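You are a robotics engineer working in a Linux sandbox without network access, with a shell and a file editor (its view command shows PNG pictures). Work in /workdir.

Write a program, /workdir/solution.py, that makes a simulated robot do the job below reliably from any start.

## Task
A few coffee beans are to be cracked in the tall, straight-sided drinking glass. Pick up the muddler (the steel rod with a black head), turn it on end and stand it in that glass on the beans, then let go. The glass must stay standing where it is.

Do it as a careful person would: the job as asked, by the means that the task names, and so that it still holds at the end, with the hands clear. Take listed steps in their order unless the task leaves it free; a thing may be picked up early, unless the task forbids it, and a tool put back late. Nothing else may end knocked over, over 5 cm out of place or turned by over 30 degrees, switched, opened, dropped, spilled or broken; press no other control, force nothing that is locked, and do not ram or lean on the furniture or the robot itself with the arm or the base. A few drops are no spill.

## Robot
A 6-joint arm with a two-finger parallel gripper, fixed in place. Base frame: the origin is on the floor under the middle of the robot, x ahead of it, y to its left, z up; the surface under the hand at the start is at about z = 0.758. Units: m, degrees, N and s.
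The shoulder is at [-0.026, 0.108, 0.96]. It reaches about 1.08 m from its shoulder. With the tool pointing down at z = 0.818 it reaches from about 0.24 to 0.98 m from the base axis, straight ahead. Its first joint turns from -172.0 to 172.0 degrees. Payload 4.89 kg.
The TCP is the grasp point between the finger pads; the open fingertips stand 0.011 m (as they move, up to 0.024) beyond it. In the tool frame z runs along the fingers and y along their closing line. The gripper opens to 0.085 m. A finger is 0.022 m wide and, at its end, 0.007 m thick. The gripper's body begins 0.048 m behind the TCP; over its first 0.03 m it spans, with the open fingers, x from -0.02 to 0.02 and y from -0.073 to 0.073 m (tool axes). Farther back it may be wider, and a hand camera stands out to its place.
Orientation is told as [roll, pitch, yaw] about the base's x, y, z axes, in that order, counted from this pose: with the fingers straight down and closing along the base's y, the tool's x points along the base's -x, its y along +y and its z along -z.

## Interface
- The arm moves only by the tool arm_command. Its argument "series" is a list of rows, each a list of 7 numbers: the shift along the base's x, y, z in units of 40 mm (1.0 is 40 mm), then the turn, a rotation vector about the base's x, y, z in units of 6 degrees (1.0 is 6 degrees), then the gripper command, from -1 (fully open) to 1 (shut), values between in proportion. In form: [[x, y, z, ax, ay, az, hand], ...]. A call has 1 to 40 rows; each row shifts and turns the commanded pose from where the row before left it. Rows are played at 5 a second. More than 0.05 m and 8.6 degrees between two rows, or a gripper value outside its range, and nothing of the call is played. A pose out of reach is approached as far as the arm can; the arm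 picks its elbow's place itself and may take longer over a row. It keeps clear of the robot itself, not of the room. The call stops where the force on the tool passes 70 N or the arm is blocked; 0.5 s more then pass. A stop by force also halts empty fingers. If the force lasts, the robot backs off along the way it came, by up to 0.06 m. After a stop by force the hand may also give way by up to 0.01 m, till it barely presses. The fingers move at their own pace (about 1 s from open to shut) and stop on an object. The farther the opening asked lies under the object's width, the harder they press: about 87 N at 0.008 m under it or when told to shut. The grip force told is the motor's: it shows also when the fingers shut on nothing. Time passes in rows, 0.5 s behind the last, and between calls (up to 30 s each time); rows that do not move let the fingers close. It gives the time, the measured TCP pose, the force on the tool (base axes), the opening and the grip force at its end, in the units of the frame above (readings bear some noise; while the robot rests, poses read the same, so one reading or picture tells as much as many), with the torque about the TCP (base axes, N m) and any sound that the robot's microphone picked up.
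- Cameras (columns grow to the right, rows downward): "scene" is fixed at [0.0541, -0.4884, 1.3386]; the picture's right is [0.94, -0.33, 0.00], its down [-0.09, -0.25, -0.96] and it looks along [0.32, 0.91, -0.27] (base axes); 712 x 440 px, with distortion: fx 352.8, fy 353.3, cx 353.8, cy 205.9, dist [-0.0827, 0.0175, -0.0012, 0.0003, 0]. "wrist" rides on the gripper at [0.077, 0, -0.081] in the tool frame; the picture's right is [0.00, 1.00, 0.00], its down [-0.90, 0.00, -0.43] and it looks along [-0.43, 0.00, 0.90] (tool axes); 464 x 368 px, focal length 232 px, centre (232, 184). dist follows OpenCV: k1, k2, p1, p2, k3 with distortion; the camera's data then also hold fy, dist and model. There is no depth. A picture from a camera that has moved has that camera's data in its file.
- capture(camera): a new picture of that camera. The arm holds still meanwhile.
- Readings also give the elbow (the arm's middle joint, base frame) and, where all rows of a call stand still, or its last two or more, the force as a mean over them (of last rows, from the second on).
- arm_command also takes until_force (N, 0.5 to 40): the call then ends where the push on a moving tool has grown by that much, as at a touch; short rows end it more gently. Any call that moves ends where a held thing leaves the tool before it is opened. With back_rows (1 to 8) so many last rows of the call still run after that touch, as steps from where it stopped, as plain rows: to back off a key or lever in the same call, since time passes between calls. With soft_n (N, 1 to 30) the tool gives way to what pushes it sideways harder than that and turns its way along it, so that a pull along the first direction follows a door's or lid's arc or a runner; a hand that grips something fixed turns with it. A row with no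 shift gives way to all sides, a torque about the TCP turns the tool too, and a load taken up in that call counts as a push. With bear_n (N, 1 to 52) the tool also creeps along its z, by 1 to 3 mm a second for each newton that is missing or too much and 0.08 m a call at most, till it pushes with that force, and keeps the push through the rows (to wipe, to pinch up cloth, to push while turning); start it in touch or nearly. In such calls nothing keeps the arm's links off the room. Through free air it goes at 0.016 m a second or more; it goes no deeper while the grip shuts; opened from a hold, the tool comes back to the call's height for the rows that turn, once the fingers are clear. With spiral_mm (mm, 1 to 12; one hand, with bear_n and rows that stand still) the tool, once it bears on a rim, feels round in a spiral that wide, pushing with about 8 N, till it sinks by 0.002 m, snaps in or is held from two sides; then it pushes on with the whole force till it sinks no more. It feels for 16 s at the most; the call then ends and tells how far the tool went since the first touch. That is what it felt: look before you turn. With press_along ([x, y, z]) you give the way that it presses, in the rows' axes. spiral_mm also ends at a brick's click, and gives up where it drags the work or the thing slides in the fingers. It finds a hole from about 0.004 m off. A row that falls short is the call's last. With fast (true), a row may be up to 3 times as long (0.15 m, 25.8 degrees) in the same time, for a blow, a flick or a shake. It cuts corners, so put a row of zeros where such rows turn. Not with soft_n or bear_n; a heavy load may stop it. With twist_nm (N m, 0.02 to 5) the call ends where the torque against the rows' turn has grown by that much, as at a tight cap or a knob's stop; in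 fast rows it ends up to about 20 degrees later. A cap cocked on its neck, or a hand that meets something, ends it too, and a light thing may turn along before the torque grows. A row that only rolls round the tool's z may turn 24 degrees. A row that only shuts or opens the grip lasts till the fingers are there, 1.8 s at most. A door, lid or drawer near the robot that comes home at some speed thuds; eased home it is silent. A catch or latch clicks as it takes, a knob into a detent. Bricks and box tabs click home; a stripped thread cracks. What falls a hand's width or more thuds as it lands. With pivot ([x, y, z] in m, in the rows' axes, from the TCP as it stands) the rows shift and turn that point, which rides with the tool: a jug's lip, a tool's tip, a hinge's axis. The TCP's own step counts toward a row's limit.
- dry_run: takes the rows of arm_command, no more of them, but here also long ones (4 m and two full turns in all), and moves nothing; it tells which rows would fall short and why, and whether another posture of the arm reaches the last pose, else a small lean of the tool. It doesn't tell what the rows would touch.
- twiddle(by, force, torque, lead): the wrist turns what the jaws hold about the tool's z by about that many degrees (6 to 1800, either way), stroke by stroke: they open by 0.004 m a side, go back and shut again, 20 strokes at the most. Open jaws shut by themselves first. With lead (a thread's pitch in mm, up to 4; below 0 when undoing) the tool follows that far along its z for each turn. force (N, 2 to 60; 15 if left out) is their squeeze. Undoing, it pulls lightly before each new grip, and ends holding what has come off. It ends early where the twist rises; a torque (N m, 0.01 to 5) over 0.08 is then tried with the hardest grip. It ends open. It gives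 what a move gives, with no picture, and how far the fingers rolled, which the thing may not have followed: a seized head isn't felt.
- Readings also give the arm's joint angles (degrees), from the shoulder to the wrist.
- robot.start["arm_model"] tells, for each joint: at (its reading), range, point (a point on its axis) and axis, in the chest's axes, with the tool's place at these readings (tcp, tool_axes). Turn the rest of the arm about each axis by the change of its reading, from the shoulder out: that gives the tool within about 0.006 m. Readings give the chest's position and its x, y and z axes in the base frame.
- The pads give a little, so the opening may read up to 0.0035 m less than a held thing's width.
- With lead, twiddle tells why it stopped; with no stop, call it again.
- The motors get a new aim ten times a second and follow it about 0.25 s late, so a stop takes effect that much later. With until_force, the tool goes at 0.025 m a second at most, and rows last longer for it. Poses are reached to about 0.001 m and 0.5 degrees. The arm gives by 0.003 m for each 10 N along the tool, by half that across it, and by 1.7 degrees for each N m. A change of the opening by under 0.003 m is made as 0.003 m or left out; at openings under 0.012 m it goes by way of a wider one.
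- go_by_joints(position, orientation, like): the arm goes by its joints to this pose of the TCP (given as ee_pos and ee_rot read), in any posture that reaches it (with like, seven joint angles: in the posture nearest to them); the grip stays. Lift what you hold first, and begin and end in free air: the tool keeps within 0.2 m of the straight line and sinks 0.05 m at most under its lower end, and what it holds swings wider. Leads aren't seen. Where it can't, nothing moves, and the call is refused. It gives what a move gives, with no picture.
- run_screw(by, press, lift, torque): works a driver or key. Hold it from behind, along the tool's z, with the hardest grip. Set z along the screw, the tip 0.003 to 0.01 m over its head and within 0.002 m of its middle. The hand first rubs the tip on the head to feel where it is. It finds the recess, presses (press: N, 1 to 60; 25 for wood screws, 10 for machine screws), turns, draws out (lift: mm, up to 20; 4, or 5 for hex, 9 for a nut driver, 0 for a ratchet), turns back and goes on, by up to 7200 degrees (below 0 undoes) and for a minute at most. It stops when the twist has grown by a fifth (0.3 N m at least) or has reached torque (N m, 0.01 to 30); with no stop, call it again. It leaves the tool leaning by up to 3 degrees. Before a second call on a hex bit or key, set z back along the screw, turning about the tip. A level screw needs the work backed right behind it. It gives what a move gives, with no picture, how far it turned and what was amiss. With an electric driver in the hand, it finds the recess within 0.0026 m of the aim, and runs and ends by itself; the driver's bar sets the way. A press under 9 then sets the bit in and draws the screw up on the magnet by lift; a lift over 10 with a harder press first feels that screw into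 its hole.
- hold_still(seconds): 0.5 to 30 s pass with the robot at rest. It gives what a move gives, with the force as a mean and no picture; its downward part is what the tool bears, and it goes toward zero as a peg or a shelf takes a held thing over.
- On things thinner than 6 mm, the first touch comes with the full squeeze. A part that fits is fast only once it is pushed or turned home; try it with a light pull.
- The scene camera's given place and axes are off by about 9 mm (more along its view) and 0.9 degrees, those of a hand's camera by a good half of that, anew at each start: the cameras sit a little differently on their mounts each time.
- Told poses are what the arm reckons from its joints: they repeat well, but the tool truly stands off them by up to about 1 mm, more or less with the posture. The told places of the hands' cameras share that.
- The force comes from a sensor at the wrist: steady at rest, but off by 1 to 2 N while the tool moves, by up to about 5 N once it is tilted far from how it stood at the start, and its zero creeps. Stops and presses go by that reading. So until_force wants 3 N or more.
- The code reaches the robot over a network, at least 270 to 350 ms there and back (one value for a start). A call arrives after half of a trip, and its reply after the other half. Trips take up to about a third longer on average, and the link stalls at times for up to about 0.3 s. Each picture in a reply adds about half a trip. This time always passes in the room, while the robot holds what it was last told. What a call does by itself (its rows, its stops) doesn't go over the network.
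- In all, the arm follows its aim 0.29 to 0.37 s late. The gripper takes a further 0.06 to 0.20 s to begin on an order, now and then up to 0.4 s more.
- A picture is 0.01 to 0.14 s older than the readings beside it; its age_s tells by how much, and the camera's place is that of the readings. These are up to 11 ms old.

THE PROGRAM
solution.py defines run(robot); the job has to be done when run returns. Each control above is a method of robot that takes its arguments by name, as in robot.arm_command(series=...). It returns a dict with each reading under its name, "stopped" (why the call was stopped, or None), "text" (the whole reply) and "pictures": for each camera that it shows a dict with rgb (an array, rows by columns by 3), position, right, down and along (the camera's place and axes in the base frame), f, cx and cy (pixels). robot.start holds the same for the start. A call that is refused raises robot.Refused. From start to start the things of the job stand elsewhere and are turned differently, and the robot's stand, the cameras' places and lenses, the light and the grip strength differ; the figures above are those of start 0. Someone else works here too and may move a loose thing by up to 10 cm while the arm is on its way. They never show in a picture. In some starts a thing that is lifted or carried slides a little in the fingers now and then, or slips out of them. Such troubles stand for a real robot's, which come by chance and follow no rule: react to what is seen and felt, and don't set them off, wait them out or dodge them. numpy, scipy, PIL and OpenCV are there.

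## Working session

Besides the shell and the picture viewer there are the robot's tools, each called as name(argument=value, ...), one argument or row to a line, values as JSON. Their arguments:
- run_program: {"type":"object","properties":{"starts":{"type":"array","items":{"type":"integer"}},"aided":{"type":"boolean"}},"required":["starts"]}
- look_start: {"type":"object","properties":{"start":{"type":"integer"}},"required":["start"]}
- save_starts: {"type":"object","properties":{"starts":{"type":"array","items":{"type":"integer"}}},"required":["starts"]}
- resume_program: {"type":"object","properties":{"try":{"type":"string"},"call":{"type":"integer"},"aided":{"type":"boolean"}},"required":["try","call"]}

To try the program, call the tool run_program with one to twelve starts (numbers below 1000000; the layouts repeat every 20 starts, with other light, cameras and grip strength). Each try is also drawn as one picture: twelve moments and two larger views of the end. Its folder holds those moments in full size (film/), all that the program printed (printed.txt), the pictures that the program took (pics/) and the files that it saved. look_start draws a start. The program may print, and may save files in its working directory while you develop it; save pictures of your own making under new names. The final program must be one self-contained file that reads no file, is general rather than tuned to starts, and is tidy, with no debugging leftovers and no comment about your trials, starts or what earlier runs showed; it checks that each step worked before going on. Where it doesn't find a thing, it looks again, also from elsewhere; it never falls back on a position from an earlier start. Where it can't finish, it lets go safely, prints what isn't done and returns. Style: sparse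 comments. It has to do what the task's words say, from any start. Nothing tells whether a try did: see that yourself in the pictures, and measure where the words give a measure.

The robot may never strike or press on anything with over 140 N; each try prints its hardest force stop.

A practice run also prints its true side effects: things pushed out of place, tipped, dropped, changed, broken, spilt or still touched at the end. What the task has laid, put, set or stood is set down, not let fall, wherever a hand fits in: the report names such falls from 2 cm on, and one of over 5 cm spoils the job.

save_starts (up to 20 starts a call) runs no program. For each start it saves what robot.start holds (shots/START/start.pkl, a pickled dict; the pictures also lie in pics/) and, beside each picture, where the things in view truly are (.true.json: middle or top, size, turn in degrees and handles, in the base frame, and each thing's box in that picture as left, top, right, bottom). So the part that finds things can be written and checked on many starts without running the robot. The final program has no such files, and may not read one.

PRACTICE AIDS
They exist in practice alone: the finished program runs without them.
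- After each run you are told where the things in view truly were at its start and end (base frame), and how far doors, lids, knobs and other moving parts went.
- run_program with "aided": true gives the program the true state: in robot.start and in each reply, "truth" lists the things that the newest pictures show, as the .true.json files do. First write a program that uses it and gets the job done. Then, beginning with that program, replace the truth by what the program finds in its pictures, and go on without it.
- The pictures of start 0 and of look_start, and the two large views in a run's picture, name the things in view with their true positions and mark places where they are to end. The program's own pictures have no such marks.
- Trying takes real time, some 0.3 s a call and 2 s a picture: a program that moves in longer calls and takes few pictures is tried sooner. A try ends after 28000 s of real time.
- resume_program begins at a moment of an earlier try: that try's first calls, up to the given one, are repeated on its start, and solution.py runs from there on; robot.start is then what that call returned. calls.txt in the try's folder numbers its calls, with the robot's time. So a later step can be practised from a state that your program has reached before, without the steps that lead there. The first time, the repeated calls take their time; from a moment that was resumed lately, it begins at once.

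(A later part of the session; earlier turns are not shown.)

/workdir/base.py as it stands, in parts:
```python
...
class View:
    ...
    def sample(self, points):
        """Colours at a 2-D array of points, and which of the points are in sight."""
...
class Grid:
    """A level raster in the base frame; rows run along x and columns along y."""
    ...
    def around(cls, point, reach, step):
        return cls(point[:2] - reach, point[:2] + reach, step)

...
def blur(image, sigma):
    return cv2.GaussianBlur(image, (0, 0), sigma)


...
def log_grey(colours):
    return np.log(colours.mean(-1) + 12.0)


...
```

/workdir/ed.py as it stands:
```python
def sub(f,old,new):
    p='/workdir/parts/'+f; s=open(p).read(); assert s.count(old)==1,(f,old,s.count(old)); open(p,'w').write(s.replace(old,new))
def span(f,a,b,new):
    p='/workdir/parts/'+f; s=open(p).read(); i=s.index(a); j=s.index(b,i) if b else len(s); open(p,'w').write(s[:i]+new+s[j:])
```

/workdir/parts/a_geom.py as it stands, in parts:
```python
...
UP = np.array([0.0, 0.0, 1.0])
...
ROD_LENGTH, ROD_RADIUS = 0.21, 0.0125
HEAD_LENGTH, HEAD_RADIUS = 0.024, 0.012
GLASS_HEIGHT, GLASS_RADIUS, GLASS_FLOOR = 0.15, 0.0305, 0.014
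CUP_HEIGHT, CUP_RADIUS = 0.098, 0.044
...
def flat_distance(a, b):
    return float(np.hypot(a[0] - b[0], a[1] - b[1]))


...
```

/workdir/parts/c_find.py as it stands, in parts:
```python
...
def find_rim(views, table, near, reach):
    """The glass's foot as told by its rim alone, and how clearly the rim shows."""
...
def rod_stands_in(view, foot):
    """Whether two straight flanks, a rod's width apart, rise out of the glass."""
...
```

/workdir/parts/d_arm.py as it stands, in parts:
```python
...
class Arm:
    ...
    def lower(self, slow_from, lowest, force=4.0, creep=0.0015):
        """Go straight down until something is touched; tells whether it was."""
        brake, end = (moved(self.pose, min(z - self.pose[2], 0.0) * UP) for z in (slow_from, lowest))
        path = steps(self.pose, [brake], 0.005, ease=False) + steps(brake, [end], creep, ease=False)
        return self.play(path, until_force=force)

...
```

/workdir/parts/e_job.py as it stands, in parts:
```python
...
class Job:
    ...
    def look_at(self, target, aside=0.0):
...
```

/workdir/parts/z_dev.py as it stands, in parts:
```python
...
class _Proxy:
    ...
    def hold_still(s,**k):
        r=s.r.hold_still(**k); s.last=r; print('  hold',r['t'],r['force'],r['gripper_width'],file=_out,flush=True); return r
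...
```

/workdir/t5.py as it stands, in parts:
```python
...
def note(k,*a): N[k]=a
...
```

```bash
cd /workdir && cat parts/c_find.py
```

```text
# ---------------------------------------------------------------- finding things

class Rod:
    """The muddler: its middle, and its direction from the head to the steel end."""

    def __init__(self, middle, axis):
        self.middle, self.axis = middle, axis

    @classmethod
    def from_neck(cls, neck, axis):
        return cls(neck + (ROD_LENGTH / 2 - HEAD_LENGTH) * axis, axis)

    @property
    def head(self):
        return self.at(-ROD_LENGTH / 2)

    def at(self, distance):
        return self.middle + np.multiply.outer(distance, self.axis)

    def points(self):
        return self.at(np.linspace(-0.5, 0.5, 9) * ROD_LENGTH)

    def in_tool(self, tcp, tool):
        return Rod((self.middle - tcp) @ tool, self.axis @ tool)

    def in_base(self, tcp, tool):
        return Rod(tcp + tool @ self.middle, tool @ self.axis)


def bare_table(views, z, level):
    """For each workspace cell, how far inside the bare table top it lies (negative: outside)."""
    tints = []
    for view in views:
        colours, seen = view.sample(level[:, None] + 0.004 * circle(6))
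        mean, seen = np.log(colours.mean(1) + 5), seen.all(1)
        tints.append(np.ma.array(mean[:, 0] - mean[:, 2], mask=~seen))
    tint = np.ma.median(np.ma.array(tints), axis=0)
    wood = level[(np.abs(tint - np.ma.median(tint)) < 0.25).filled(False)]
    crowded = (np.linalg.norm(wood[:, None] - wood, axis=-1) < 0.055).sum(1) >= 6
    cells = np.round((wood[crowded, :2] - WORKSPACE.low) / WORKSPACE.step).astype(int)
    empty = np.ones(WORKSPACE.shape, bool)
    empty[cells[:, 0], cells[:, 1]] = False

    def depth(mask):
        return ndimage.distance_transform_edt(mask) * WORKSPACE.step

    bare = depth(depth(empty) < 0.13) > 0.12
    return depth(bare) - depth(~bare)


def circle(count):
    return np.array([heading(a) for a in np.arange(count) * 360.0 / count])


def shifted(image, offset, step):
    move = np.array([[1, 0, offset[1] / step], [0, 1, offset[0] / step]])
    return cv2.warpAffine(image, move, image.shape[::-1],
                          flags=cv2.INTER_LINEAR | cv2.WARP_INVERSE_MAP)


def rim_map(views, grid, z, radius, dark=True, width=0.003):
    """How well a thin level ring about each cell shows in the views, from -1 to 1."""
    total, count, spokes = np.zeros(grid.shape), np.zeros(grid.shape), circle(48)
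    for view in views:
        colours, seen = view.sample(grid.points(z))
        grey = blur(log_grey(colours), 0.0008 / grid.step) * (1 if dark else -1)
        seen = shrink(seen, 2).astype(np.float32)
        for spoke in spokes[:24]:
            one, other = (shifted(grey, s * width * spoke, grid.step) for s in (-1, 1))
            line = (one + other) / 2 - 0.25 * np.abs(one - other) - grey
            line = np.tanh(line / 0.06) * seen
            for side in (-1, 1):
                total += shifted(line, side * radius * spoke, grid.step)
                count += shifted(seen, side * radius * spoke, grid.step)
    return total / np.maximum(count + 0.1 * len(spokes), 0.8 * len(spokes))


def bean_map(views, grid, table):
    """How well a dark heap about each cell shows in the views, from -1 to 1."""
    total, count = np.zeros(grid.shape), np.zeros(grid.shape)
    for view in views:
        colours, seen = view.sample(grid.points(table + 0.02))
        grey = blur(log_grey(colours), 0.007 / grid.step)
        around = np.sort([shifted(grey, 0.045 * spoke, grid.step) for spoke in circle(8)], axis=0)
        seen = shrink(seen, int(0.015 / grid.step))
        total += np.tanh((around[1] - grey) / 0.25) * seen
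        count += seen
    return total / (count + 0.2)


def best_cell(grid, score, z):
    cell = np.unravel_index(score.argmax(), score.shape)
    return at_height(grid.xy[cell], z), cell


def find_rim(views, table, near, reach):
    """The glass's foot as told by its rim alone, and how clearly the rim shows."""
    grid = Grid.around(near, reach + 0.04, 0.001)
    rim = rim_map(views, grid, table + GLASS_HEIGHT, GLASS_RADIUS)
    rim[np.linalg.norm(grid.xy - near[:2], axis=-1) > reach] = -1
    foot, cell = best_cell(grid, rim, table)
    return foot, rim[cell]


def glass_guesses(views, table, near=None, count=1):
    """Likely feet of the glass: a rim of its size and height, with beans beneath."""
    grid = WORKSPACE if near is None else Grid.around(near, 0.19, 0.0015)
    beans = ndimage.maximum_filter(bean_map(views, grid, table), 5)
    score = rim_map(views, grid, table + GLASS_HEIGHT, GLASS_RADIUS) + 0.4 * beans
    for _ in range(count):
        foot, cell = best_cell(grid, score, table)
        foot, rim = find_rim(views, table, foot, 0.005)
        note("glass", foot, rim, beans[cell])
        yield foot, rim, beans[cell]
        score[np.linalg.norm(grid.xy - foot[:2], axis=-1) < 0.08] = -2


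def find_glass(view, table, near):
    (foot, rim, beans), = glass_guesses([view], table, near)
    return foot if rim > 0.3 and beans > 0.2 and rim + 0.4 * beans > 0.58 else None


def find_cup(views, table, near):
    """The foot of the clear plastic cup, if it stands near."""
    grid = Grid.around(near, 0.25, 0.002)
    rim = rim_map(views, grid, table + CUP_HEIGHT, CUP_RADIUS, dark=False, width=0.005)
    foot, cell = best_cell(grid, rim, table)
    note("cup", foot, rim[cell])
    return foot if rim[cell] > 0.4 else None


def guess_rod(view, grid, z):
    """The best match for a dark head on a pale shaft that lies level at height z."""
    colours, seen = view.sample(grid.points(z))
    colours = blur(colours, 0.0025 / grid.step)
    pale, bright = np.log(colours.min(-1) + 20), np.log(colours.max(-1) + 12)
    dark = (blur(bright, 0.018 / grid.step) - bright > 0.2) & seen
    heads = np.argwhere(dark[::2, ::2]) * 2
    if not len(heads):
        return -1.0, None
    axes = circle(180)[:, :2]
    across = axes @ [[0, 1], [-1, 0]]
    border = int(0.24 / grid.step)
    pale, bright, seen = (np.pad(a, border) for a in (pale, bright, seen))
    strides = np.array([pale.shape[1], 1])
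    origins = ((heads + border) @ strides)[:, None]

    def read(image, along, aside=0.0):
        cells = np.round((along * axes + aside * across) / grid.step).astype(int)
        return image.ravel()[origins + cells @ strides]

    shaft = np.array([
        read(seen, s) * np.tanh((read(pale, s) - np.maximum(read(pale, s, 0.017),
                                                           read(pale, s, -0.017))) / 0.35)
        for s in np.linspace(0.024, 0.18, 9)])
    head = np.maximum(read(bright, -0.004), read(bright, 0.005))
    beside = np.minimum(read(bright, 0, 0.02), read(bright, 0, -0.02))
    score = (0.5 * shaft.mean(0) + 0.1 * np.sort(shaft, axis=0)[1]
             + 0.15 * np.tanh((beside - head) / 0.4)
             + 0.15 * np.tanh((read(bright, 0.023) - head) / 0.7)
             + 0.1 * np.tanh((read(pale, 0.18) - read(pale, 0.222)) / 0.35))
    which, turn = np.unravel_index(score.argmax(), score.shape)
    axis = at_height(axes[turn], 0.0)
    neck = at_height(grid.xy[tuple(heads[which])], z) + HEAD_LENGTH / 2 * axis
    return float(score.max()), Rod.from_neck(neck, axis)


def refine_rod(view, rod):
    """Centre the rod on its straightened image, and its neck on the step from black to steel."""
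    along, aside = np.arange(-0.03, 0.175, 0.001), np.linspace(-0.02, 0.02, 41)
    for _ in range(3):
        neck, left = rod.head + HEAD_LENGTH * rod.axis, np.cross(UP, rod.axis)
        colours, _ = view.sample(neck + along[:, None, None] * rod.axis + aside[:, None] * left)
        bands = [(-0.012, -colours[11:25].max(-1).mean(0), 2.0)]
        bands += [(along[k + 10], np.log(colours[k:k + 20].min(-1).mean(0) + 20), 1.0)
                  for k in range(40, 200, 20)]
        offsets = []
        for _, profile, _ in bands:
            ground = max(profile[:6].mean(), profile[-6:].mean())
            body = np.clip((profile - ground) / (profile.max() - ground + 1e-6) - 0.15, 0, 0.3)
            offsets.append(body @ aside / (body.sum() + 1e-6))
        slope, offset = np.polyfit([b[0] for b in bands], offsets, 1, w=[b[2] for b in bands])
        neck, axis = neck + offset * left, unit(rod.axis + slope * left)
        sight = view.position - neck
        crest = neck + 0.9 * ROD_RADIUS * unit(sight - (sight @ axis) * axis)
        colours, _ = view.sample(crest + along[15:46, None, None] * axis + aside[14:27, None] * left)
        rise = ndimage.gaussian_filter1d(log_grey(colours.mean(1)), 1.5, order=1)
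        rod = Rod.from_neck(neck + along[15 + rise.argmax()] * axis, axis)
    return rod


def rod_guesses(views, table):
    guesses = [guess_rod(view, WORKSPACE, table + ROD_RADIUS) for view in views]
    note("rods", [(round(g[0], 2), g[1] and g[1].middle[:2]) for g in guesses])
    return [rod for score, rod in sorted(guesses, key=lambda guess: -guess[0]) if score > 0.65]


def find_lying_rod(view, table, near):
    grid = Grid.around(near, 0.3, 0.002)
    for height in (ROD_RADIUS, ROD_RADIUS + 0.025):
        score, rod = guess_rod(view, grid, table + height)
        note("rod", score, rod and rod.middle)
        if score > 0.76:
            return refine_rod(view, rod)
    return None


def find_held_rod(view, gripped):
    """The rod in the tool's frame after it may have slid or swung between the pads."""
    pinch = gripped.at(-gripped.middle[0] / gripped.axis[0])
    length = np.linalg.norm(gripped.head - pinch)
    angle = np.arctan2(-gripped.axis[0], -gripped.axis[2])
    eye = (view.position - view.tcp) @ view.tool
    grey = blur(np.sqrt(view.rgb.max(-1) + 4), 0.6)
    arc = np.radians(np.linspace(-84, 84, 15))[:, None]

    def place(trials):
        swing, slide, aside = trials.T
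        axis = -np.stack([np.sin(angle + swing), 0 * swing, np.cos(angle + swing)], -1)
        head = pinch * [1, 0, 1] - (length + slide)[:, None] * axis + np.outer(aside, [0, 1, 0])
        return head, axis

    def contrast(trials):
        head, axis = (a[:, None] for a in place(trials))
        side = unit(np.cross(axis, eye - head))
        ring = HEAD_RADIUS * (np.sin(arc) * side + np.cos(arc) * np.cross(side, axis))
        flanks = head + np.linspace(0.008, 0.022, 4)[:, None] * axis
        edges = []
        for line, sign in ((head + 0.002 * axis + ring, 1), (head + HEAD_LENGTH * axis + ring, -1),
                           (flanks + HEAD_RADIUS * side, 1), (flanks - HEAD_RADIUS * side, -1)):
            pixels = view.project(view.tcp + line @ view.tool.T)
            outward = sign * unit(np.gradient(pixels, axis=1)) @ [[0, 1], [-1, 0]]
            outer, inner = (ndimage.map_coordinates(grey, (pixels + k * outward).T[::-1], order=1,
                                                    mode="nearest").T for k in (1.0, -1.0))
            edges.append(np.tanh((outer - inner) / 2.0))
        return np.hstack([edges[0], edges[1][:, 3:-3], edges[2], edges[3]]).mean(1)

    best = np.array([0.0, 0.012, 0.0])
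    for spans, counts in (((0.35, 0.028, 0.006), (101, 9, 9)), ((0.04, 0.012, 0.0015), (41, 25, 7))):
        steps = [np.linspace(-s, s, n) for s, n in zip(spans, counts)]
        trials = best + np.stack(np.meshgrid(*steps), -1).reshape(-1, 3)
        seen = contrast(trials)
        unlikely = 0.25 * np.abs(trials[:, 0]) + 0.6 * np.abs(trials[:, 1])
        choice = (seen * (1 - unlikely)).argmax()
        best = trials[choice]
    note("held", np.degrees(best[0]), best[1:] * 1000, seen[choice])
    if seen[choice] < 0.38:
        return None
    (head,), (axis,) = place(best[None])
    return Rod(head + ROD_LENGTH / 2 * axis, axis)


def rod_stands_in(view, foot):
    """Whether two straight flanks, a rod's width apart, rise out of the glass."""
    offsets = np.vstack([np.zeros((1, 3))] + [r * circle(int(r * 3000))
                                              for r in np.arange(0.002, 0.0221, 0.002)])
    soles = np.vstack([np.zeros((1, 3)), 0.005 * circle(8), 0.01 * circle(16), 0.015 * circle(24)])
    sole = np.repeat(foot + GLASS_FLOOR * UP + soles, len(offsets), axis=0)[:, None]
    axis = unit(np.tile(foot + GLASS_HEIGHT * UP + offsets, (len(soles), 1))[:, None] - sole)
    line = sole + np.linspace(0.09, 0.2, 24)[:, None] * axis
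    side = unit(np.cross(axis, view.position - sole))
    flanks = []
    for sign in (-1, 1):
        outer, inner = (np.log(view.sample(line + sign * r * side)[0] + 20) for r in (0.0135, 0.009))
        flanks.append(np.tanh(np.abs(outer - inner).max(-1) / 0.2).mean(1))
    note("stands", np.minimum(*flanks).max())
    return np.minimum(*flanks).max() > 0.5
```

```bash
cd /workdir && cat parts/d_arm.py parts/z_dev.py build.sh ed.py dev.py
```

```text
# ---------------------------------------------------------------- the arm

def pose(point, yaw, pitch):
    """A pose is [x, y, z, yaw, pitch], the yaw counted so that the wrist does not wind up."""
    straight = bearing(point) - 10.0
    return np.array([*point[:3], straight + wrap(yaw - straight), pitch])


def moved(start, shift):
    return start + np.append(shift, [0.0, 0.0])


def frame(at):
    return at[:3], tool_axes(at[3], at[4])


def steps(start, goals, stride=0.036, turn=6.5, ease=True):
    path = []
    for goal in goals:
        gap = goal - start
        count = int(np.ceil(max(np.linalg.norm(gap[:3]) / stride, np.hypot(*gap[3:]) / turn, 1)))
        shares = np.ones(count)
        if ease and count > 1:
            shares = np.array([0.33, 0.67, *shares[2:], 0.67, 0.33])
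        path += [start + gap * share for share in np.cumsum(shares) / shares.sum()]
        start = goal
    return path


def hand_spheres(at, opening, held=None):
    """The hand with its camera and the held rod, as rows of centre and radius."""
    half = opening / 2
    finger = np.array([[0, half + 0.004, 0.01, 0.013], [0, half + 0.017, -0.025, 0.02],
                       [0, 0.05, -0.06, 0.023], [0, 0.04, -0.09, 0.025]])
    spheres = np.vstack([finger, finger * [1, -1, 1, 1], [0, 0, -0.1, 0.043], [0, 0, -0.15, 0.046],
                         [0, 0, -0.2, 0.05], [0.077, 0, -0.09, 0.035]])
    if held is not None:
        spheres = np.vstack([spheres, np.insert(held.points(), 3, 0.016, axis=1)])
    tcp, tool = frame(at)
    return np.column_stack([tcp + spheres[:, :3] @ tool.T, spheres[:, 3]])


def gap_to_vessel(spheres, foot, radius, height):
    if foot is None:
        return np.inf
    beside = np.linalg.norm(spheres[:, :2] - foot[:2], axis=1) - radius
    above = spheres[:, 2] - foot[2] - height
    return float((np.hypot(np.maximum(beside, 0), np.maximum(above, 0)) - spheres[:, 3]).min())


class Linkage:
    """The arm's geometry, to tell what it reaches and where its links then are."""

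    def __init__(self, start):
        model = start["arm_model"]
        origin, axes = np.array(start["chest position"]), np.array(start["chest axes"])
        self.rest, self.limits = np.radians(model["at"]), np.radians(model["range"])
        self.points = origin + np.array(model["point"] + [model["tcp"]]) @ axes
        self.axes = np.array(model["axis"]) @ axes
        self.tool = tool_pose(start)[1]
        self.base = at_height(self.points[0], 0.0)

    def forward(self, angles):
        points, axes, tool = self.points.copy(), self.axes.copy(), self.tool
        for k, change in enumerate(angles - self.rest):
            turn = cv2.Rodrigues(axes[k] * change)[0]
            points[k:] = points[k] + (points[k:] - points[k]) @ turn.T
            axes[k:], tool = axes[k:] @ turn.T, turn @ tool
        return points, axes, tool

    def spheres(self, at):
        """The forearm and wrist as rows of centre and radius; None if the pose is out of reach."""
        tcp, wanted = frame(at)
        angles = self.rest.copy()
        for _ in range(40):
            points, axes, tool = self.forward(angles)
            error = np.append(tcp - points[-1], Rotation.from_matrix(wanted @ tool.T).as_rotvec())
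            if np.linalg.norm(error) < 5e-4:
                break
            jacobian = np.vstack([np.cross(axes, points[-1] - points[:-1]).T, axes.T])
            step = jacobian.T @ np.linalg.solve(jacobian @ jacobian.T + 1e-4 * np.eye(6), error)
            angles += step * min(1.0, 0.25 / np.abs(step).max())
        else:
            return None
        room = np.minimum(angles - self.limits[:, 0], self.limits[:, 1] - angles)
        if room[np.ptp(self.limits, axis=1) > 0].min() < np.radians(10):
            return None
        links = [np.linspace(points[k], points[k + 1], 6) for k in (3, 4)]
        links.append(np.linspace(points[5], points[6] - 0.1 * wanted[:, 2], 3))
        return np.insert(np.vstack(links), 3, 0.065, axis=1)


class Arm:
    def __init__(self, robot):
        self.robot, self.reading = robot, robot.start
        self.opening, self.holding = OPEN, False
        self.take_measured_pose()

    def take_measured_pose(self):
        _, pitch, yaw = self.reading["ee_rot"]
        self.aim = tool_pose(self.reading)
        self.pose = pose(self.aim[0], yaw, pitch)

    def play(self, path, **guard):
        """Follow the poses; tells whether the arm was stopped on its way."""
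        for first in range(0, len(path), 40):
            rows, (tcp, tool) = [], self.aim
            for at in path[first:first + 40]:
                turn = Rotation.from_matrix(frame(at)[1] @ tool.T).as_rotvec(degrees=True)
                row = [*(at[:3] - tcp) / 0.04, *turn / 6.0, 1 - 2 * self.opening / OPEN]
                rows.append([float(value) for value in row])
                tcp, tool = frame(at)
            try:
                self.reading = self.robot.arm_command(series=rows, **guard)
            except self.robot.Refused as refusal:
                raise Trouble(f"a move was refused: {refusal}")
            self.aim, self.pose = (tcp, tool), at
            stopped = self.reading["stopped"]
            short = np.linalg.norm(tcp - self.reading["ee_pos"]) > 0.006
            if stopped or short:
                self.take_measured_pose()
            if self.holding and self.reading["gripper_width"] < 0.012:
                self.holding = False
                raise Trouble("the muddler slipped out of the fingers")
            if stopped and "blocked" in stopped:
                raise Blocked("the arm met something")
            if stopped:
                return True
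            if short:
                raise Trouble("the arm fell short of a pose")
        return False

    def follow(self, path):
        if self.play(path):
            raise Trouble(f"a move was cut short: {self.reading['stopped']}")

    def move(self, *goals):
        self.follow(steps(self.pose, goals))

    def lower(self, slow_from, lowest, force=4.0, creep=0.0015):
        """Go straight down until something is touched; tells whether it was."""
        brake, end = (moved(self.pose, min(z - self.pose[2], 0.0) * UP) for z in (slow_from, lowest))
        path = steps(self.pose, [brake], 0.005, ease=False) + steps(brake, [end], creep, ease=False)
        return self.play(path, until_force=force)

    def set_fingers(self, *openings):
        for self.opening in openings:
            self.follow([self.pose])

    def grips_rod(self):
        return 0.021 < self.reading["gripper_width"] < 0.029

    def let_go(self, opening):
        self.holding = False
        self.set_fingers(0.03, opening)




import pickle as _pk, traceback as _tb
np.set_printoptions(precision=4, suppress=True, linewidth=200, legacy='1.25')
_out=None; _log=[]; _run=run
def note(*a):
    print(*[round(float(x),4) if isinstance(x,(float,np.floating)) else x for x in a],file=_out,flush=True); _log.append(('note',a,None))
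class _Proxy:
    def __init__(s,r): s.r=r; s.start=r.start; s.Refused=r.Refused; s.last=r.start
    def arm_command(s,**k):
        r=s.r.arm_command(**k); s.last=r
        print('  move',len(k['series']),*[r[k] for k in('t','ee_pos','ee_rot','force','gripper_width','finger_force')],(r['stopped'] or '')[:110],{k:v for k,v in r.items() if k not in s.start and not any(w in k for w in('joints','mean','stopped in'))} or '',file=_out,flush=True)
        return r
    def hold_still(s,**k):
        r=s.r.hold_still(**k); s.last=r; print('  hold',r['t'],r['force'],r['gripper_width'],file=_out,flush=True); return r
    def capture(s,**k):
        r=s.r.capture(**k); tag=[f.name for f in _tb.extract_stack() if f.name not in('view','look_at','capture')][-1]; _log.append((tag,r,s.last))
        tr=r.get('truth') or []; tr=tr['things'] if isinstance(tr,dict) else tr
        print('cap',tag,*[(t.get('centre') or t.get('top'),t['yaw'],t.get('tilt')) for t in tr if t['name'] in('steel muddler','serving glass')],file=_out,flush=True)
        return r
def run(robot):
    global _out
    _out=open('trace.txt','w'); _log.clear(); _log.append(('start',robot.start,robot.start))
    try: _run(_Proxy(robot))
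    finally: _pk.dump(_log,open('log.pkl','wb'))
#!/bin/bash
cd /workdir
if [ "$1" = final ]; then cat parts/[a-y]_*.py | grep -vE '^\s*note\(' > solution.py; else cat parts/*.py > solution.py; fi
python3 -m py_compile solution.py
def sub(f,old,new):
    p='/workdir/parts/'+f; s=open(p).read(); assert s.count(old)==1,(f,old,s.count(old)); open(p,'w').write(s.replace(old,new))
def span(f,a,b,new):
    p='/workdir/parts/'+f; s=open(p).read(); i=s.index(a); j=s.index(b,i) if b else len(s); open(p,'w').write(s[:i]+new+s[j:])
import pickle,glob,time,sys,numpy as np
from mont import mont
def load_parts(g):
    for f in sorted(glob.glob('/workdir/parts/[a-y]_*.py')): exec(compile(open(f).read(),f,'exec'),g)
def things(r):
    tr=r['truth']; tr=tr['things'] if isinstance(tr,dict) else tr
    return {x['name']:x for x in tr}
def logs(pat='runs/00[34]*'):
    for d in sorted(glob.glob(pat)):
        yield d[5:],pickle.load(open(d+'/log.pkl','rb'))
np.set_printoptions(precision=3,suppress=True,linewidth=200)
```

```bash
cd /workdir && cat parts/e_job.py
```

```text
# ---------------------------------------------------------------- the job

SLANT = 60.0
SLANT_GRIP = 0.075
NARROW, WIDE, LIGHT_GRIP = 0.042, 0.052, 0.021
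LOOK_HEIGHT = 0.29
TIP_CLEARANCE = 0.0025

# Bearing and distance from the arm's base, turn away from that bearing, pitch.
SURVEYS = (
    [(-2, 0.48, 25, 8), (2, 0.60, -10, -18), (30, 0.62, -5, -18), (42, 0.50, 15, -10),
     (52, 0.42, -30, 10), (22, 0.42, 0, 8)],
    [(-20, 0.58, 0, 0), (10, 0.70, 20, -10), (28, 0.72, 0, -5), (48, 0.66, -10, -5),
     (66, 0.45, 0, 5), (35, 0.40, 10, 22), (5, 0.42, -10, 15)],
)


def touch_height(pitch, opening):
    """The TCP's height over a surface that the fingertips touch."""
    lean = np.radians(abs(pitch))
    return fingertip(opening) * np.cos(lean) + 0.011 * np.sin(lean)


class Job:
    def __init__(self, robot):
        self.robot, self.arm, self.linkage = robot, Arm(robot), Linkage(robot.start)
        self.mount, self.table, self.felt_table = np.zeros(6), NOMINAL_TABLE, None
        self.bare = self.glass = self.cup = self.rod_place = None
        self.views, self.way_back = [], []
        self.missed_grips = 0
        self.upright = False

    # ------------------------------------------------------------ looking

    def view(self):
        picture = self.robot.capture(camera="wrist")["pictures"]["wrist"]
        return View(picture, self.arm.reading, self.mount)

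    def travel(self, goal):
        """Go to a high pose, rising clear of the things on the table first."""
        rise = self.table + LOOK_HEIGHT - 0.04 - self.arm.pose[2]
        self.arm.move(*([moved(self.arm.pose, rise * UP)] if rise > 0 else []), goal)

    def look_at(self, target, aside=0.0):
        away = target - self.linkage.base
        distance = np.clip(np.hypot(*away[:2]) - 0.1, 0.38, 0.74)
        tcp = self.linkage.base + distance * heading(bearing(away) + np.degrees(aside / distance))
        tcp[2] = self.table + LOOK_HEIGHT
        ahead = (target - tcp) @ heading(bearing(away)) + 0.08
        pitch = 12.0 - np.degrees(np.arctan2(ahead, tcp[2] + 0.07 - target[2]))
        self.travel(pose(tcp, bearing(away), np.clip(pitch, -30.0, 25.0)))
        return self.view()

    def survey(self, stations):
        views = []
        if abs(bearing(self.arm.pose) - stations[-1][0]) < abs(bearing(self.arm.pose) - stations[0][0]):
            stations = stations[::-1]
        for towards, distance, turn, pitch in stations:
            tcp = at_height(self.linkage.base + distance * heading(towards), self.table + 0.33)
            self.travel(pose(tcp, towards + turn, pitch))
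            views.append(self.view())
            self.arm.opening = OPEN
        return views

    def measure_table(self):
        for stations in SURVEYS:
            self.views += self.survey(stations)
            found = calibrate(self.views)
            if found is not None:
                self.mount, self.table, level = found
                self.felt_table = self.table
                self.bare = bare_table(self.views, self.table, level)
                note("table", self.mount, self.table, len(level))
                return
        raise Trouble("the table top was not found")

    def searches(self):
        yield self.views
        for stations in SURVEYS:
            self.views = self.survey(stations)
            yield self.views

    def confirm_glass(self, place):
        """Look from several sides until two sightings agree."""
        for aside in (0.0, 0.07, -0.07):
            foot = find_glass(self.look_at(place + GLASS_HEIGHT / 2 * UP, aside), self.table, place)
            if foot is not None:
                if flat_distance(foot, place) < 0.01:
                    self.glass = foot
                    return True
                place = foot
        return False

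    def locate_glass(self):
        if self.glass is not None and self.confirm_glass(self.glass):
            return
        for views in self.searches():
            for foot, rim, beans in glass_guesses(views, self.table, count=3):
                on_table = WORKSPACE.read(self.bare, foot[None])[0] > -0.2
                if on_table and rim + 0.4 * beans > 0.3 and self.confirm_glass(foot):
                    return
        raise Missing("the glass was not found standing")

    def confirm_rod(self, place):
        for aside in (0.0, -0.08):
            view = self.look_at(at_height(place, self.table), aside)
            rod = find_lying_rod(view, self.table, place)
            if rod is not None:
                self.rod_place = rod.middle
                self.cup = find_cup([view], self.table, rod.middle)
                return rod
        return None

    def locate_rod(self):
        rod = None if self.rod_place is None else self.confirm_rod(self.rod_place)
        if rod is not None:
            return rod
        for views in self.searches():
            tried = []
            for guess in rod_guesses(views, self.table):
                if all(flat_distance(guess.middle, place) > 0.08 for place in tried):
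                    tried.append(guess.middle)
                    rod = self.confirm_rod(guess.middle)
                    if rod is not None:
                        return rod
        raise Missing("the muddler was not found")

    def look_closely(self, rod, above):
        """The rod as it lies just before the grip, once it is seen to be at rest."""
        self.arm.move(moved(above, (self.table + 0.22 - above[2]) * UP), above)
        before = rod
        for _ in range(8):
            now = find_lying_rod(self.view(), self.table, rod.middle)
            if now is None:
                self.missed_grips += 1
                raise Trouble("the muddler does not show under the hand")
            self.rod_place = now.middle
            if flat_distance(now.middle, rod.middle) > 0.025 or now.axis @ rod.axis < 0.98:
                raise Trouble("the muddler is no longer where it was")
            if abs((now.middle - before.middle) @ np.cross(UP, now.axis)) < 0.002:
                return now
            before = now
        raise Trouble("the muddler keeps moving")

    # ------------------------------------------------------------ planning

    def gaps(self, spheres):
        return (gap_to_vessel(spheres, self.glass, GLASS_RADIUS, GLASS_HEIGHT),
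                gap_to_vessel(spheres, self.cup, CUP_RADIUS, CUP_HEIGHT))

    def room(self, poses, opening):
        """The least gap from hand and arm to the vessels; far below zero if out of reach."""
        least = np.inf
        for at in poses:
            links = self.linkage.spheres(at)
            if links is None:
                return -1.0
            least = min(least, *self.gaps(np.vstack([links, hand_spheres(at, opening)])))
        return least

    def grip_pose(self, rod, along, pitch, flip=0.0, opening=NARROW):
        tcp = at_height(rod.at(along), self.felt_table + touch_height(pitch, opening))
        return pose(tcp, bearing(rod.axis) + flip, pitch)

    def slant_pose(self, rod):
        return self.grip_pose(rod, SLANT_GRIP, SLANT, opening=WIDE)

    def plan_grip(self, rod):
        """Place, pitch and flip of a grip from above; among other things, near the free end."""
        depths = WORKSPACE.read(self.bare, rod.points())
        liked = -0.01 if depths.min() > 0 else 0.055 * np.sign(depths[-1] - depths[0])
        options = []
        for flip in (0.0, 180.0):
            outward = heading(bearing(rod.axis) + flip) @ heading(bearing(rod.middle))
            for along in (-0.058, -0.035, -0.01, 0.025, 0.058, 0.08):
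                for pitch in (-24.0, -8.0, 8.0, 24.0):
                    at = self.grip_pose(rod, along, pitch, flip)
                    room = self.room([moved(at, h * UP) for h in (0.0, 0.19)], NARROW)
                    merit = (8 * min(room, 0.015) + 0.3 * min(room, 0.06) - abs(along - liked)
                             - 0.002 * abs(pitch + 8 * outward) + 0.05 * outward)
                    if room > -0.004:
                        options.append((merit, along, pitch, flip))
        if not options:
            raise Trouble("there is no room to grip the muddler")
        options.sort(reverse=True)
        note("grip", options[:3])
        return options[self.missed_grips // 2 % len(options)][1:]

    def slant_spheres(self, rod):
        """The parts of hand and arm that come low over the table in the slanted grip."""
        at = self.slant_pose(rod)
        links = self.linkage.spheres(at)
        if links is None or (links[:, 2] - links[:, 3]).min() < self.table + 0.05:
            return None
        spheres = np.vstack([links, hand_spheres(at, WIDE)])
        return spheres[spheres[:, 2] - spheres[:, 3] < self.table + 0.19]

    def slant_margins(self, points, spheres):
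        """Bare table round the rod and round the low parts, and the gap from both to the glass."""
        around = WORKSPACE.read(self.bare, points).min()
        behind = (WORKSPACE.read(self.bare, spheres) - spheres[:, 3]).min()
        both = np.vstack([spheres, np.insert(points, 3, 0.05, axis=1)])
        return around, behind, gap_to_vessel(both, self.glass, GLASS_RADIUS, np.inf)

    def can_slant(self, rod, spare=0.0):
        skew = abs(wrap(bearing(rod.axis) - bearing(rod.middle - self.linkage.base)))
        spheres = self.slant_spheres(rod) if skew < 90 else None
        if spheres is None:
            return False
        around, behind, glass = self.slant_margins(rod.points(), spheres)
        if around < 4 * spare - 0.02 or behind < spare or glass < 0.025 + spare:
            return False
        return self.room(self.turn_on_end(self.slant_pose(rod), 0.03)[::5], WIDE) > 0.02 + spare

    def plan_spot(self, rod):
        """Where and how to lay the rod so that it can be taken at a slant."""
        base, options = self.linkage.base, []
        for distance in np.arange(0.34, 0.61, 0.02):
            for skew in range(-80, 81, 10):
                ahead = Rod(base + [distance, 0.0, self.table + ROD_RADIUS], heading(skew))
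                spheres = self.slant_spheres(ahead)
                for towards in () if spheres is None else range(-12, 70, 3):
                    turn = Rotation.from_euler("z", towards, degrees=True).as_matrix()
                    spot = Rod(ahead.middle - base, ahead.axis).in_base(base, turn)
                    turned = np.column_stack([base + (spheres[:, :3] - base) @ turn.T, spheres[:, 3]])
                    around, behind, glass = self.slant_margins(spot.points(), turned)
                    merit = (3 * min(around, 0.06) + 0.5 * min(around, 0.13)
                             + 3 * min(behind, 0.03) + 0.7 * min(behind, 0.06)
                             + 2 * min(glass, 0.07) + 0.5 * min(glass, 0.13) - 0.0001 * abs(skew)
                             - 0.06 * flat_distance(spot.middle, rod.middle) + 0.01 * spot.axis @ rod.axis)
                    options.append((merit, spot))
        for _, spot in sorted(options, key=lambda option: -option[0])[:200]:
            if self.can_slant(spot, spare=0.015):
                note("spot", spot.middle, bearing(spot.axis), np.array(self.slant_margins(spot.points(), self.slant_spheres(spot))))
                return spot
        raise Trouble("there is no free spot to lay the muddler on")

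    def plan_carry(self, start, end, held):
        """A low way that leads out from among the other things and passes wide of the glass."""
        floor = np.minimum(WORKSPACE.read(self.bare, held.in_base(*frame(start)).points()), 0) - 0.02
        vias = [start] + [moved(start, reach * way) for reach in (0.12, 0.22, 0.32) for way in circle(24)]
        routes = []
        for via in vias:
            track = steps(start, [via, end], 0.025, 10.0, ease=False)
            rods = np.array([held.in_base(*frame(at)).points() for at in track])
            strays = (WORKSPACE.read(self.bare, rods) < floor).any()
            if via is not start and (strays or self.linkage.spheres(via) is None):
                continue
            spheres = np.vstack([hand_spheres(at, 2 * ROD_RADIUS, held) for at in track])
            wide = np.linalg.norm((rods - self.glass)[..., :2], axis=-1).min()
            length = flat_distance(start, via) + flat_distance(via, end)
            unknown = self.cup is None and floor.min() < -0.05
            for lift in (0.2,) if strays else (0.2, 0.125) if unknown else (0.2, 0.125, 0.07):
                to_glass, to_cup = self.gaps(spheres + [0, 0, lift, 0])
                if lift == 0.2 or (to_glass > 0.05 and to_cup > 0.02):
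                    routes.append((lift + 0.25 * length - 1.5 * min(wide, 0.15), lift, via))
        _, lift, via = min(routes, key=lambda route: route[0])
        note("carry", lift, via - start)
        return [moved(at, lift * UP) for at in (start, via, end)]

    def turn_on_end(self, at, clearance):
        """From the slanted grip to upright, the head staying just over the table."""
        angles = 45.0 * (1 - np.cos(np.linspace(0, np.pi, 21)))
        return [at + [0, 0, clearance + 0.19 * np.sin(np.radians(a)), 0, -a] for a in angles]

    def pose_for(self, held, head, yaw):
        """The pose that holds the rod upright with its head at that point."""
        pitch = -np.degrees(np.arctan2(-held.axis[0], -held.axis[2]))
        return pose(head - tool_axes(yaw, pitch) @ held.head, yaw, pitch)

    def plan_approach(self, held, side):
        """The yaw to work at over the glass, and a pose short of it that shows all of it."""
        over = self.glass + (GLASS_HEIGHT + 0.05) * UP
        for skew in (0, 25, -25, 50, -50, 80, -80):
            yaw = bearing(self.glass - self.linkage.base) + skew
            short = over - 0.085 * heading(yaw) + side * 0.065 * heading(yaw + 90)
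            poses = [self.pose_for(held, head, yaw) for head in (short, over, self.glass)]
            if all(self.linkage.spheres(at) is not None for at in poses):
                return yaw, poses[0]
        raise Trouble("the glass is out of reach")

    # ------------------------------------------------------------ handling

    def grip(self, at):
        """Feel for the surface with the fingers astride the rod, then shut them."""
        arm = self.arm
        arm.move(moved(at, 0.055 * UP))
        if not arm.lower(at[2] + 0.007, at[2] - 0.012):
            raise Trouble("no surface was felt beside the muddler")
        error = arm.pose[2] - at[2]
        note("touch", error)
        if error < 0.007:
            self.felt_table += error
        elif self.missed_grips < 1:
            self.missed_grips += 1
            raise Trouble("the fingers met something above the table")
        arm.move(moved(at, (error + TIP_CLEARANCE) * UP))
        opening = arm.opening
        arm.set_fingers(0.0)
        if not arm.grips_rod():
            arm.set_fingers(opening)
            self.missed_grips += 1
            raise Trouble("the fingers missed the muddler")
        arm.holding, self.missed_grips, self.views = True, 0, []

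    def lay_down(self, lowest):
        self.arm.opening = LIGHT_GRIP
        self.arm.lower(lowest + 0.008, lowest)
        self.arm.let_go(WIDE)

    def lay_on_bare_table(self, rod):
        arm, spot, grip = self.arm, self.plan_spot(rod), self.plan_grip(rod)
        arm.opening = NARROW
        rod = self.look_closely(rod, moved(self.grip_pose(rod, *grip), 0.12 * UP))
        start, end = (moved(self.grip_pose(r, *grip), TIP_CLEARANCE * UP) for r in (rod, spot))
        route = self.plan_carry(start, end, rod.in_tool(*frame(start)))
        self.grip(self.grip_pose(rod, *grip))
        end = moved(self.grip_pose(spot, *grip), TIP_CLEARANCE * UP)
        self.way_back = [route[-1]]
        arm.move(moved(arm.pose, 0.01 * UP), *route, moved(end, 0.04 * UP))
        self.lay_down(end[2] + 0.0015)
        self.rod_place = spot.middle

    def take_upright(self, rod):
        """Grip the steel end at a slant and turn the rod on end; gives it in the tool's frame."""
        arm = self.arm
        arm.opening = WIDE
        rod = self.look_closely(rod, pose(rod.at(0.04) + 0.14 * UP, bearing(rod.axis), 15.0))
        try:
            self.grip(self.slant_pose(rod))
        except Blocked:
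            from_wrist = np.linalg.norm(WORKSPACE.xy - rod.at(0.33)[:2], axis=-1)
            self.bare = np.minimum(self.bare, from_wrist - 0.04)
            raise
        tcp, tool = frame(arm.pose)
        gripped = Rod(at_height(rod.middle, self.felt_table + ROD_RADIUS), rod.axis).in_tool(tcp, tool)
        self.way_back = self.turn_on_end(arm.pose, 0.08)[::-4]
        turn = self.turn_on_end(arm.pose, 0.035)
        arm.follow(steps(arm.pose, turn[:1], 0.015) + turn)
        return gripped

    def aim_over_glass(self, gripped):
        """Bring the head over the middle of the rim, both seen in the same pictures."""
        arm, held = self.arm, gripped
        for side in (1, -1, 1, -1):
            yaw, short = self.plan_approach(held, side)
            arm.move(moved(arm.pose, max(short[2] - arm.pose[2], 0) * UP), short)
            view = self.view()
            foot, seen = find_glass(view, self.table, self.glass), find_held_rod(view, gripped)
            if foot is None or seen is None:
                continue
            far = flat_distance(foot, self.glass) > 0.02
            self.glass, held, self.upright = foot, seen, True
            if far:
                continue
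            arm.move(self.pose_for(held, foot + (GLASS_HEIGHT + 0.035) * UP, yaw))
            held = self.centre_in_rim(gripped, held, yaw, GLASS_HEIGHT + 0.025)
            if held is not None:
                return held, yaw
            held = seen
        raise Trouble("the muddler's head could not be lined up with the glass")

    def centre_in_rim(self, gripped, held, yaw, height):
        view = self.view()
        foot, rim = find_rim([view], self.table, self.glass, 0.02)
        note("rim", foot, rim)
        if rim < 0.28:
            return None
        self.glass, held = foot, find_held_rod(view, gripped) or held
        self.arm.move(self.pose_for(held, foot + height * UP, yaw))
        return held

    def lower_onto_beans(self, gripped):
        arm, inside = self.arm, GLASS_HEIGHT - 0.035
        for _ in range(3):
            held, yaw = self.aim_over_glass(gripped)
            z = self.pose_for(held, self.glass + inside * UP, yaw)[2]
            if arm.lower(z, z):
                continue
            held = self.centre_in_rim(gripped, held, yaw, inside)
            if held is None:
                continue
            z = self.pose_for(held, at_height(self.glass, self.felt_table + GLASS_FLOOR), yaw)[2]
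            last = np.inf
            while arm.lower(z + 0.015, z - 0.02):
                early = arm.pose[2] - z
                note("floor", early)
                if early < 0.012 or (last - early < 0.002 and early < 0.05):
                    return
                if last - early < 0.002:
                    break
                last = early
                arm.move(moved(arm.pose, 0.003 * UP))
        raise Trouble("the muddler did not come to rest on the beans")

    def withdraw(self):
        """Open, and draw the fingers back along themselves."""
        self.arm.let_go(OPEN)
        self.arm.move(moved(self.arm.pose, -0.09 * frame(self.arm.pose)[1][:, 2]))
        self.upright = False

    def is_done(self):
        for aside in (0.0, 0.09, -0.09):
            view = self.look_at(self.glass + GLASS_HEIGHT * UP, aside)
            foot, rim = find_rim([view], self.table, self.glass, 0.02)
            note("done", foot, rim)
            if rim > 0.28 and rod_stands_in(view, foot):
                return True
        return False

    def free_hand(self):
        """After a failed step: lay down what is still held and get the hand clear."""
        arm = self.arm
        if arm.holding:
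            rise = max(self.table + (0.4 if self.upright else 0.23) - arm.pose[2], 0)
            top = moved(arm.pose, rise * UP)
            arm.move(top, moved(self.way_back[0], (top[2] - self.way_back[0][2]) * UP), *self.way_back)
            self.upright = False
            self.lay_down(self.felt_table + touch_height(arm.pose[4], NARROW) + 0.004)
            self.rod_place = arm.pose[:3]
        elif arm.opening <= LIGHT_GRIP:
            self.rod_place = arm.pose[:3]
            if self.upright:
                self.withdraw()
            arm.opening = max(arm.opening, NARROW)

    def work(self):
        self.measure_table()
        problem = None
        for _ in range(12):
            try:
                self.locate_glass()
                rod = self.locate_rod()
                if not self.can_slant(rod):
                    self.lay_on_bare_table(rod)
                    continue
                self.lower_onto_beans(self.take_upright(rod))
                self.withdraw()
                self.rod_place = self.glass
                if self.is_done():
                    return
                raise Trouble("the muddler does not show in the glass")
            except Missing:
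                if self.glass is not None and self.is_done():
                    return
                raise
            except Trouble as trouble:
                problem = trouble
                print(f"Trying again: {trouble}.")
                self.free_hand()
        raise Trouble(problem or "the muddler would not lie still on the table")


def run(robot):
    job = Job(robot)
    try:
        job.work()
        print("The muddler stands in the glass.")
    except Trouble as trouble:
        print(f"Not done: the muddler does not stand in the glass, since {trouble}.")
        try:
            job.free_hand()
            job.travel(moved(job.arm.pose, max(job.table + LOOK_HEIGHT - job.arm.pose[2], 0) * UP))
        except Trouble as further:
            print(f"The hand could not be drawn clear: {further}.")
```

```bash
cd /workdir && cat > e1.py <<'EOF'
from ed import *
sub('e_job.py','''        view = self.view()
        foot, rim = find_rim([view], self.table, self.glass, 0.02)
        note("rim", foot, rim)
        if rim < 0.28:
            return None
''','''        view = self.view()
        foot = track_rim(view, self.table, self.glass)
        if foot is None:
            return None
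''')
sub('c_find.py','''def glass_guesses(''','''def track_rim(view, table, last):
    """The glass's foot anew; a faint rim counts only where the glass was last seen."""
    foot, rim = find_rim([view], table, last, 0.02)
    note("rim", foot, rim)
    return foot if rim > (0.12 if flat_distance(foot, last) < 0.004 else 0.28) else None


def glass_guesses(''')
span('e_job.py','    def is_done(self):','    def free_hand','''    def view_at_rest(self, view, point):
        """Wait until nothing stirs round the point."""
        for _ in range(10):
            self.robot.hold_still(seconds=2.0)
            before, view = view, self.view()
            if not stirs(before, view, point):
                break
        return view

    def is_done(self):
        mouth = self.glass + GLASS_HEIGHT * UP
        for aside in (0.0, 0.09, -0.09):
            view = self.view_at_rest(self.look_at(mouth, aside), mouth)
            foot = track_rim(view, self.table, self.glass)
            if foot is not None and rod_stands_in(view, foot):
                return True
        return False

''')
open('parts/c_find.py','a').write('''
def stirs(before, after, point):
    """Whether two views from one pose differ round the point."""
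    points = Grid.around(point, 0.07, 0.001).points(point[2])
    change = blur(log_grey(after.sample(points)[0]) - log_grey(before.sample(points)[0]), 2.5)
    note("stirs", np.abs(change - np.median(change)).max())
    return np.abs(change - np.median(change)).max() > 0.1

''')
sub('e_job.py','while arm.lower(z + 0.015, z - 0.02):','while arm.lower(z + 0.015, z - 0.02, force=3.0, creep=0.001):')
sub('a_geom.py','0.024, 0.012\n','0.023, 0.012\n')
EOF
python3 e1.py && tail -22 parts/c_find.py && ./build.sh
```

```text
                                              for r in np.arange(0.002, 0.0221, 0.002)])
    soles = np.vstack([np.zeros((1, 3)), 0.005 * circle(8), 0.01 * circle(16), 0.015 * circle(24)])
    sole = np.repeat(foot + GLASS_FLOOR * UP + soles, len(offsets), axis=0)[:, None]
    axis = unit(np.tile(foot + GLASS_HEIGHT * UP + offsets, (len(soles), 1))[:, None] - sole)
    line = sole + np.linspace(0.09, 0.2, 24)[:, None] * axis
    side = unit(np.cross(axis, view.position - sole))
    flanks = []
    for sign in (-1, 1):
        outer, inner = (np.log(view.sample(line + sign * r * side)[0] + 20) for r in (0.0135, 0.009))
        flanks.append(np.tanh(np.abs(outer - inner).max(-1) / 0.2).mean(1))
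    note("stands", np.minimum(*flanks).max())
    return np.minimum(*flanks).max() > 0.5



def stirs(before, after, point):
    """Whether two views from one pose differ round the point."""
    points = Grid.around(point, 0.07, 0.001).points(point[2])
    change = blur(log_grey(after.sample(points)[0]) - log_grey(before.sample(points)[0]), 2.5)
    note("stirs", np.abs(change - np.median(change)).max())
    return np.abs(change - np.median(change)).max() > 0.1
```

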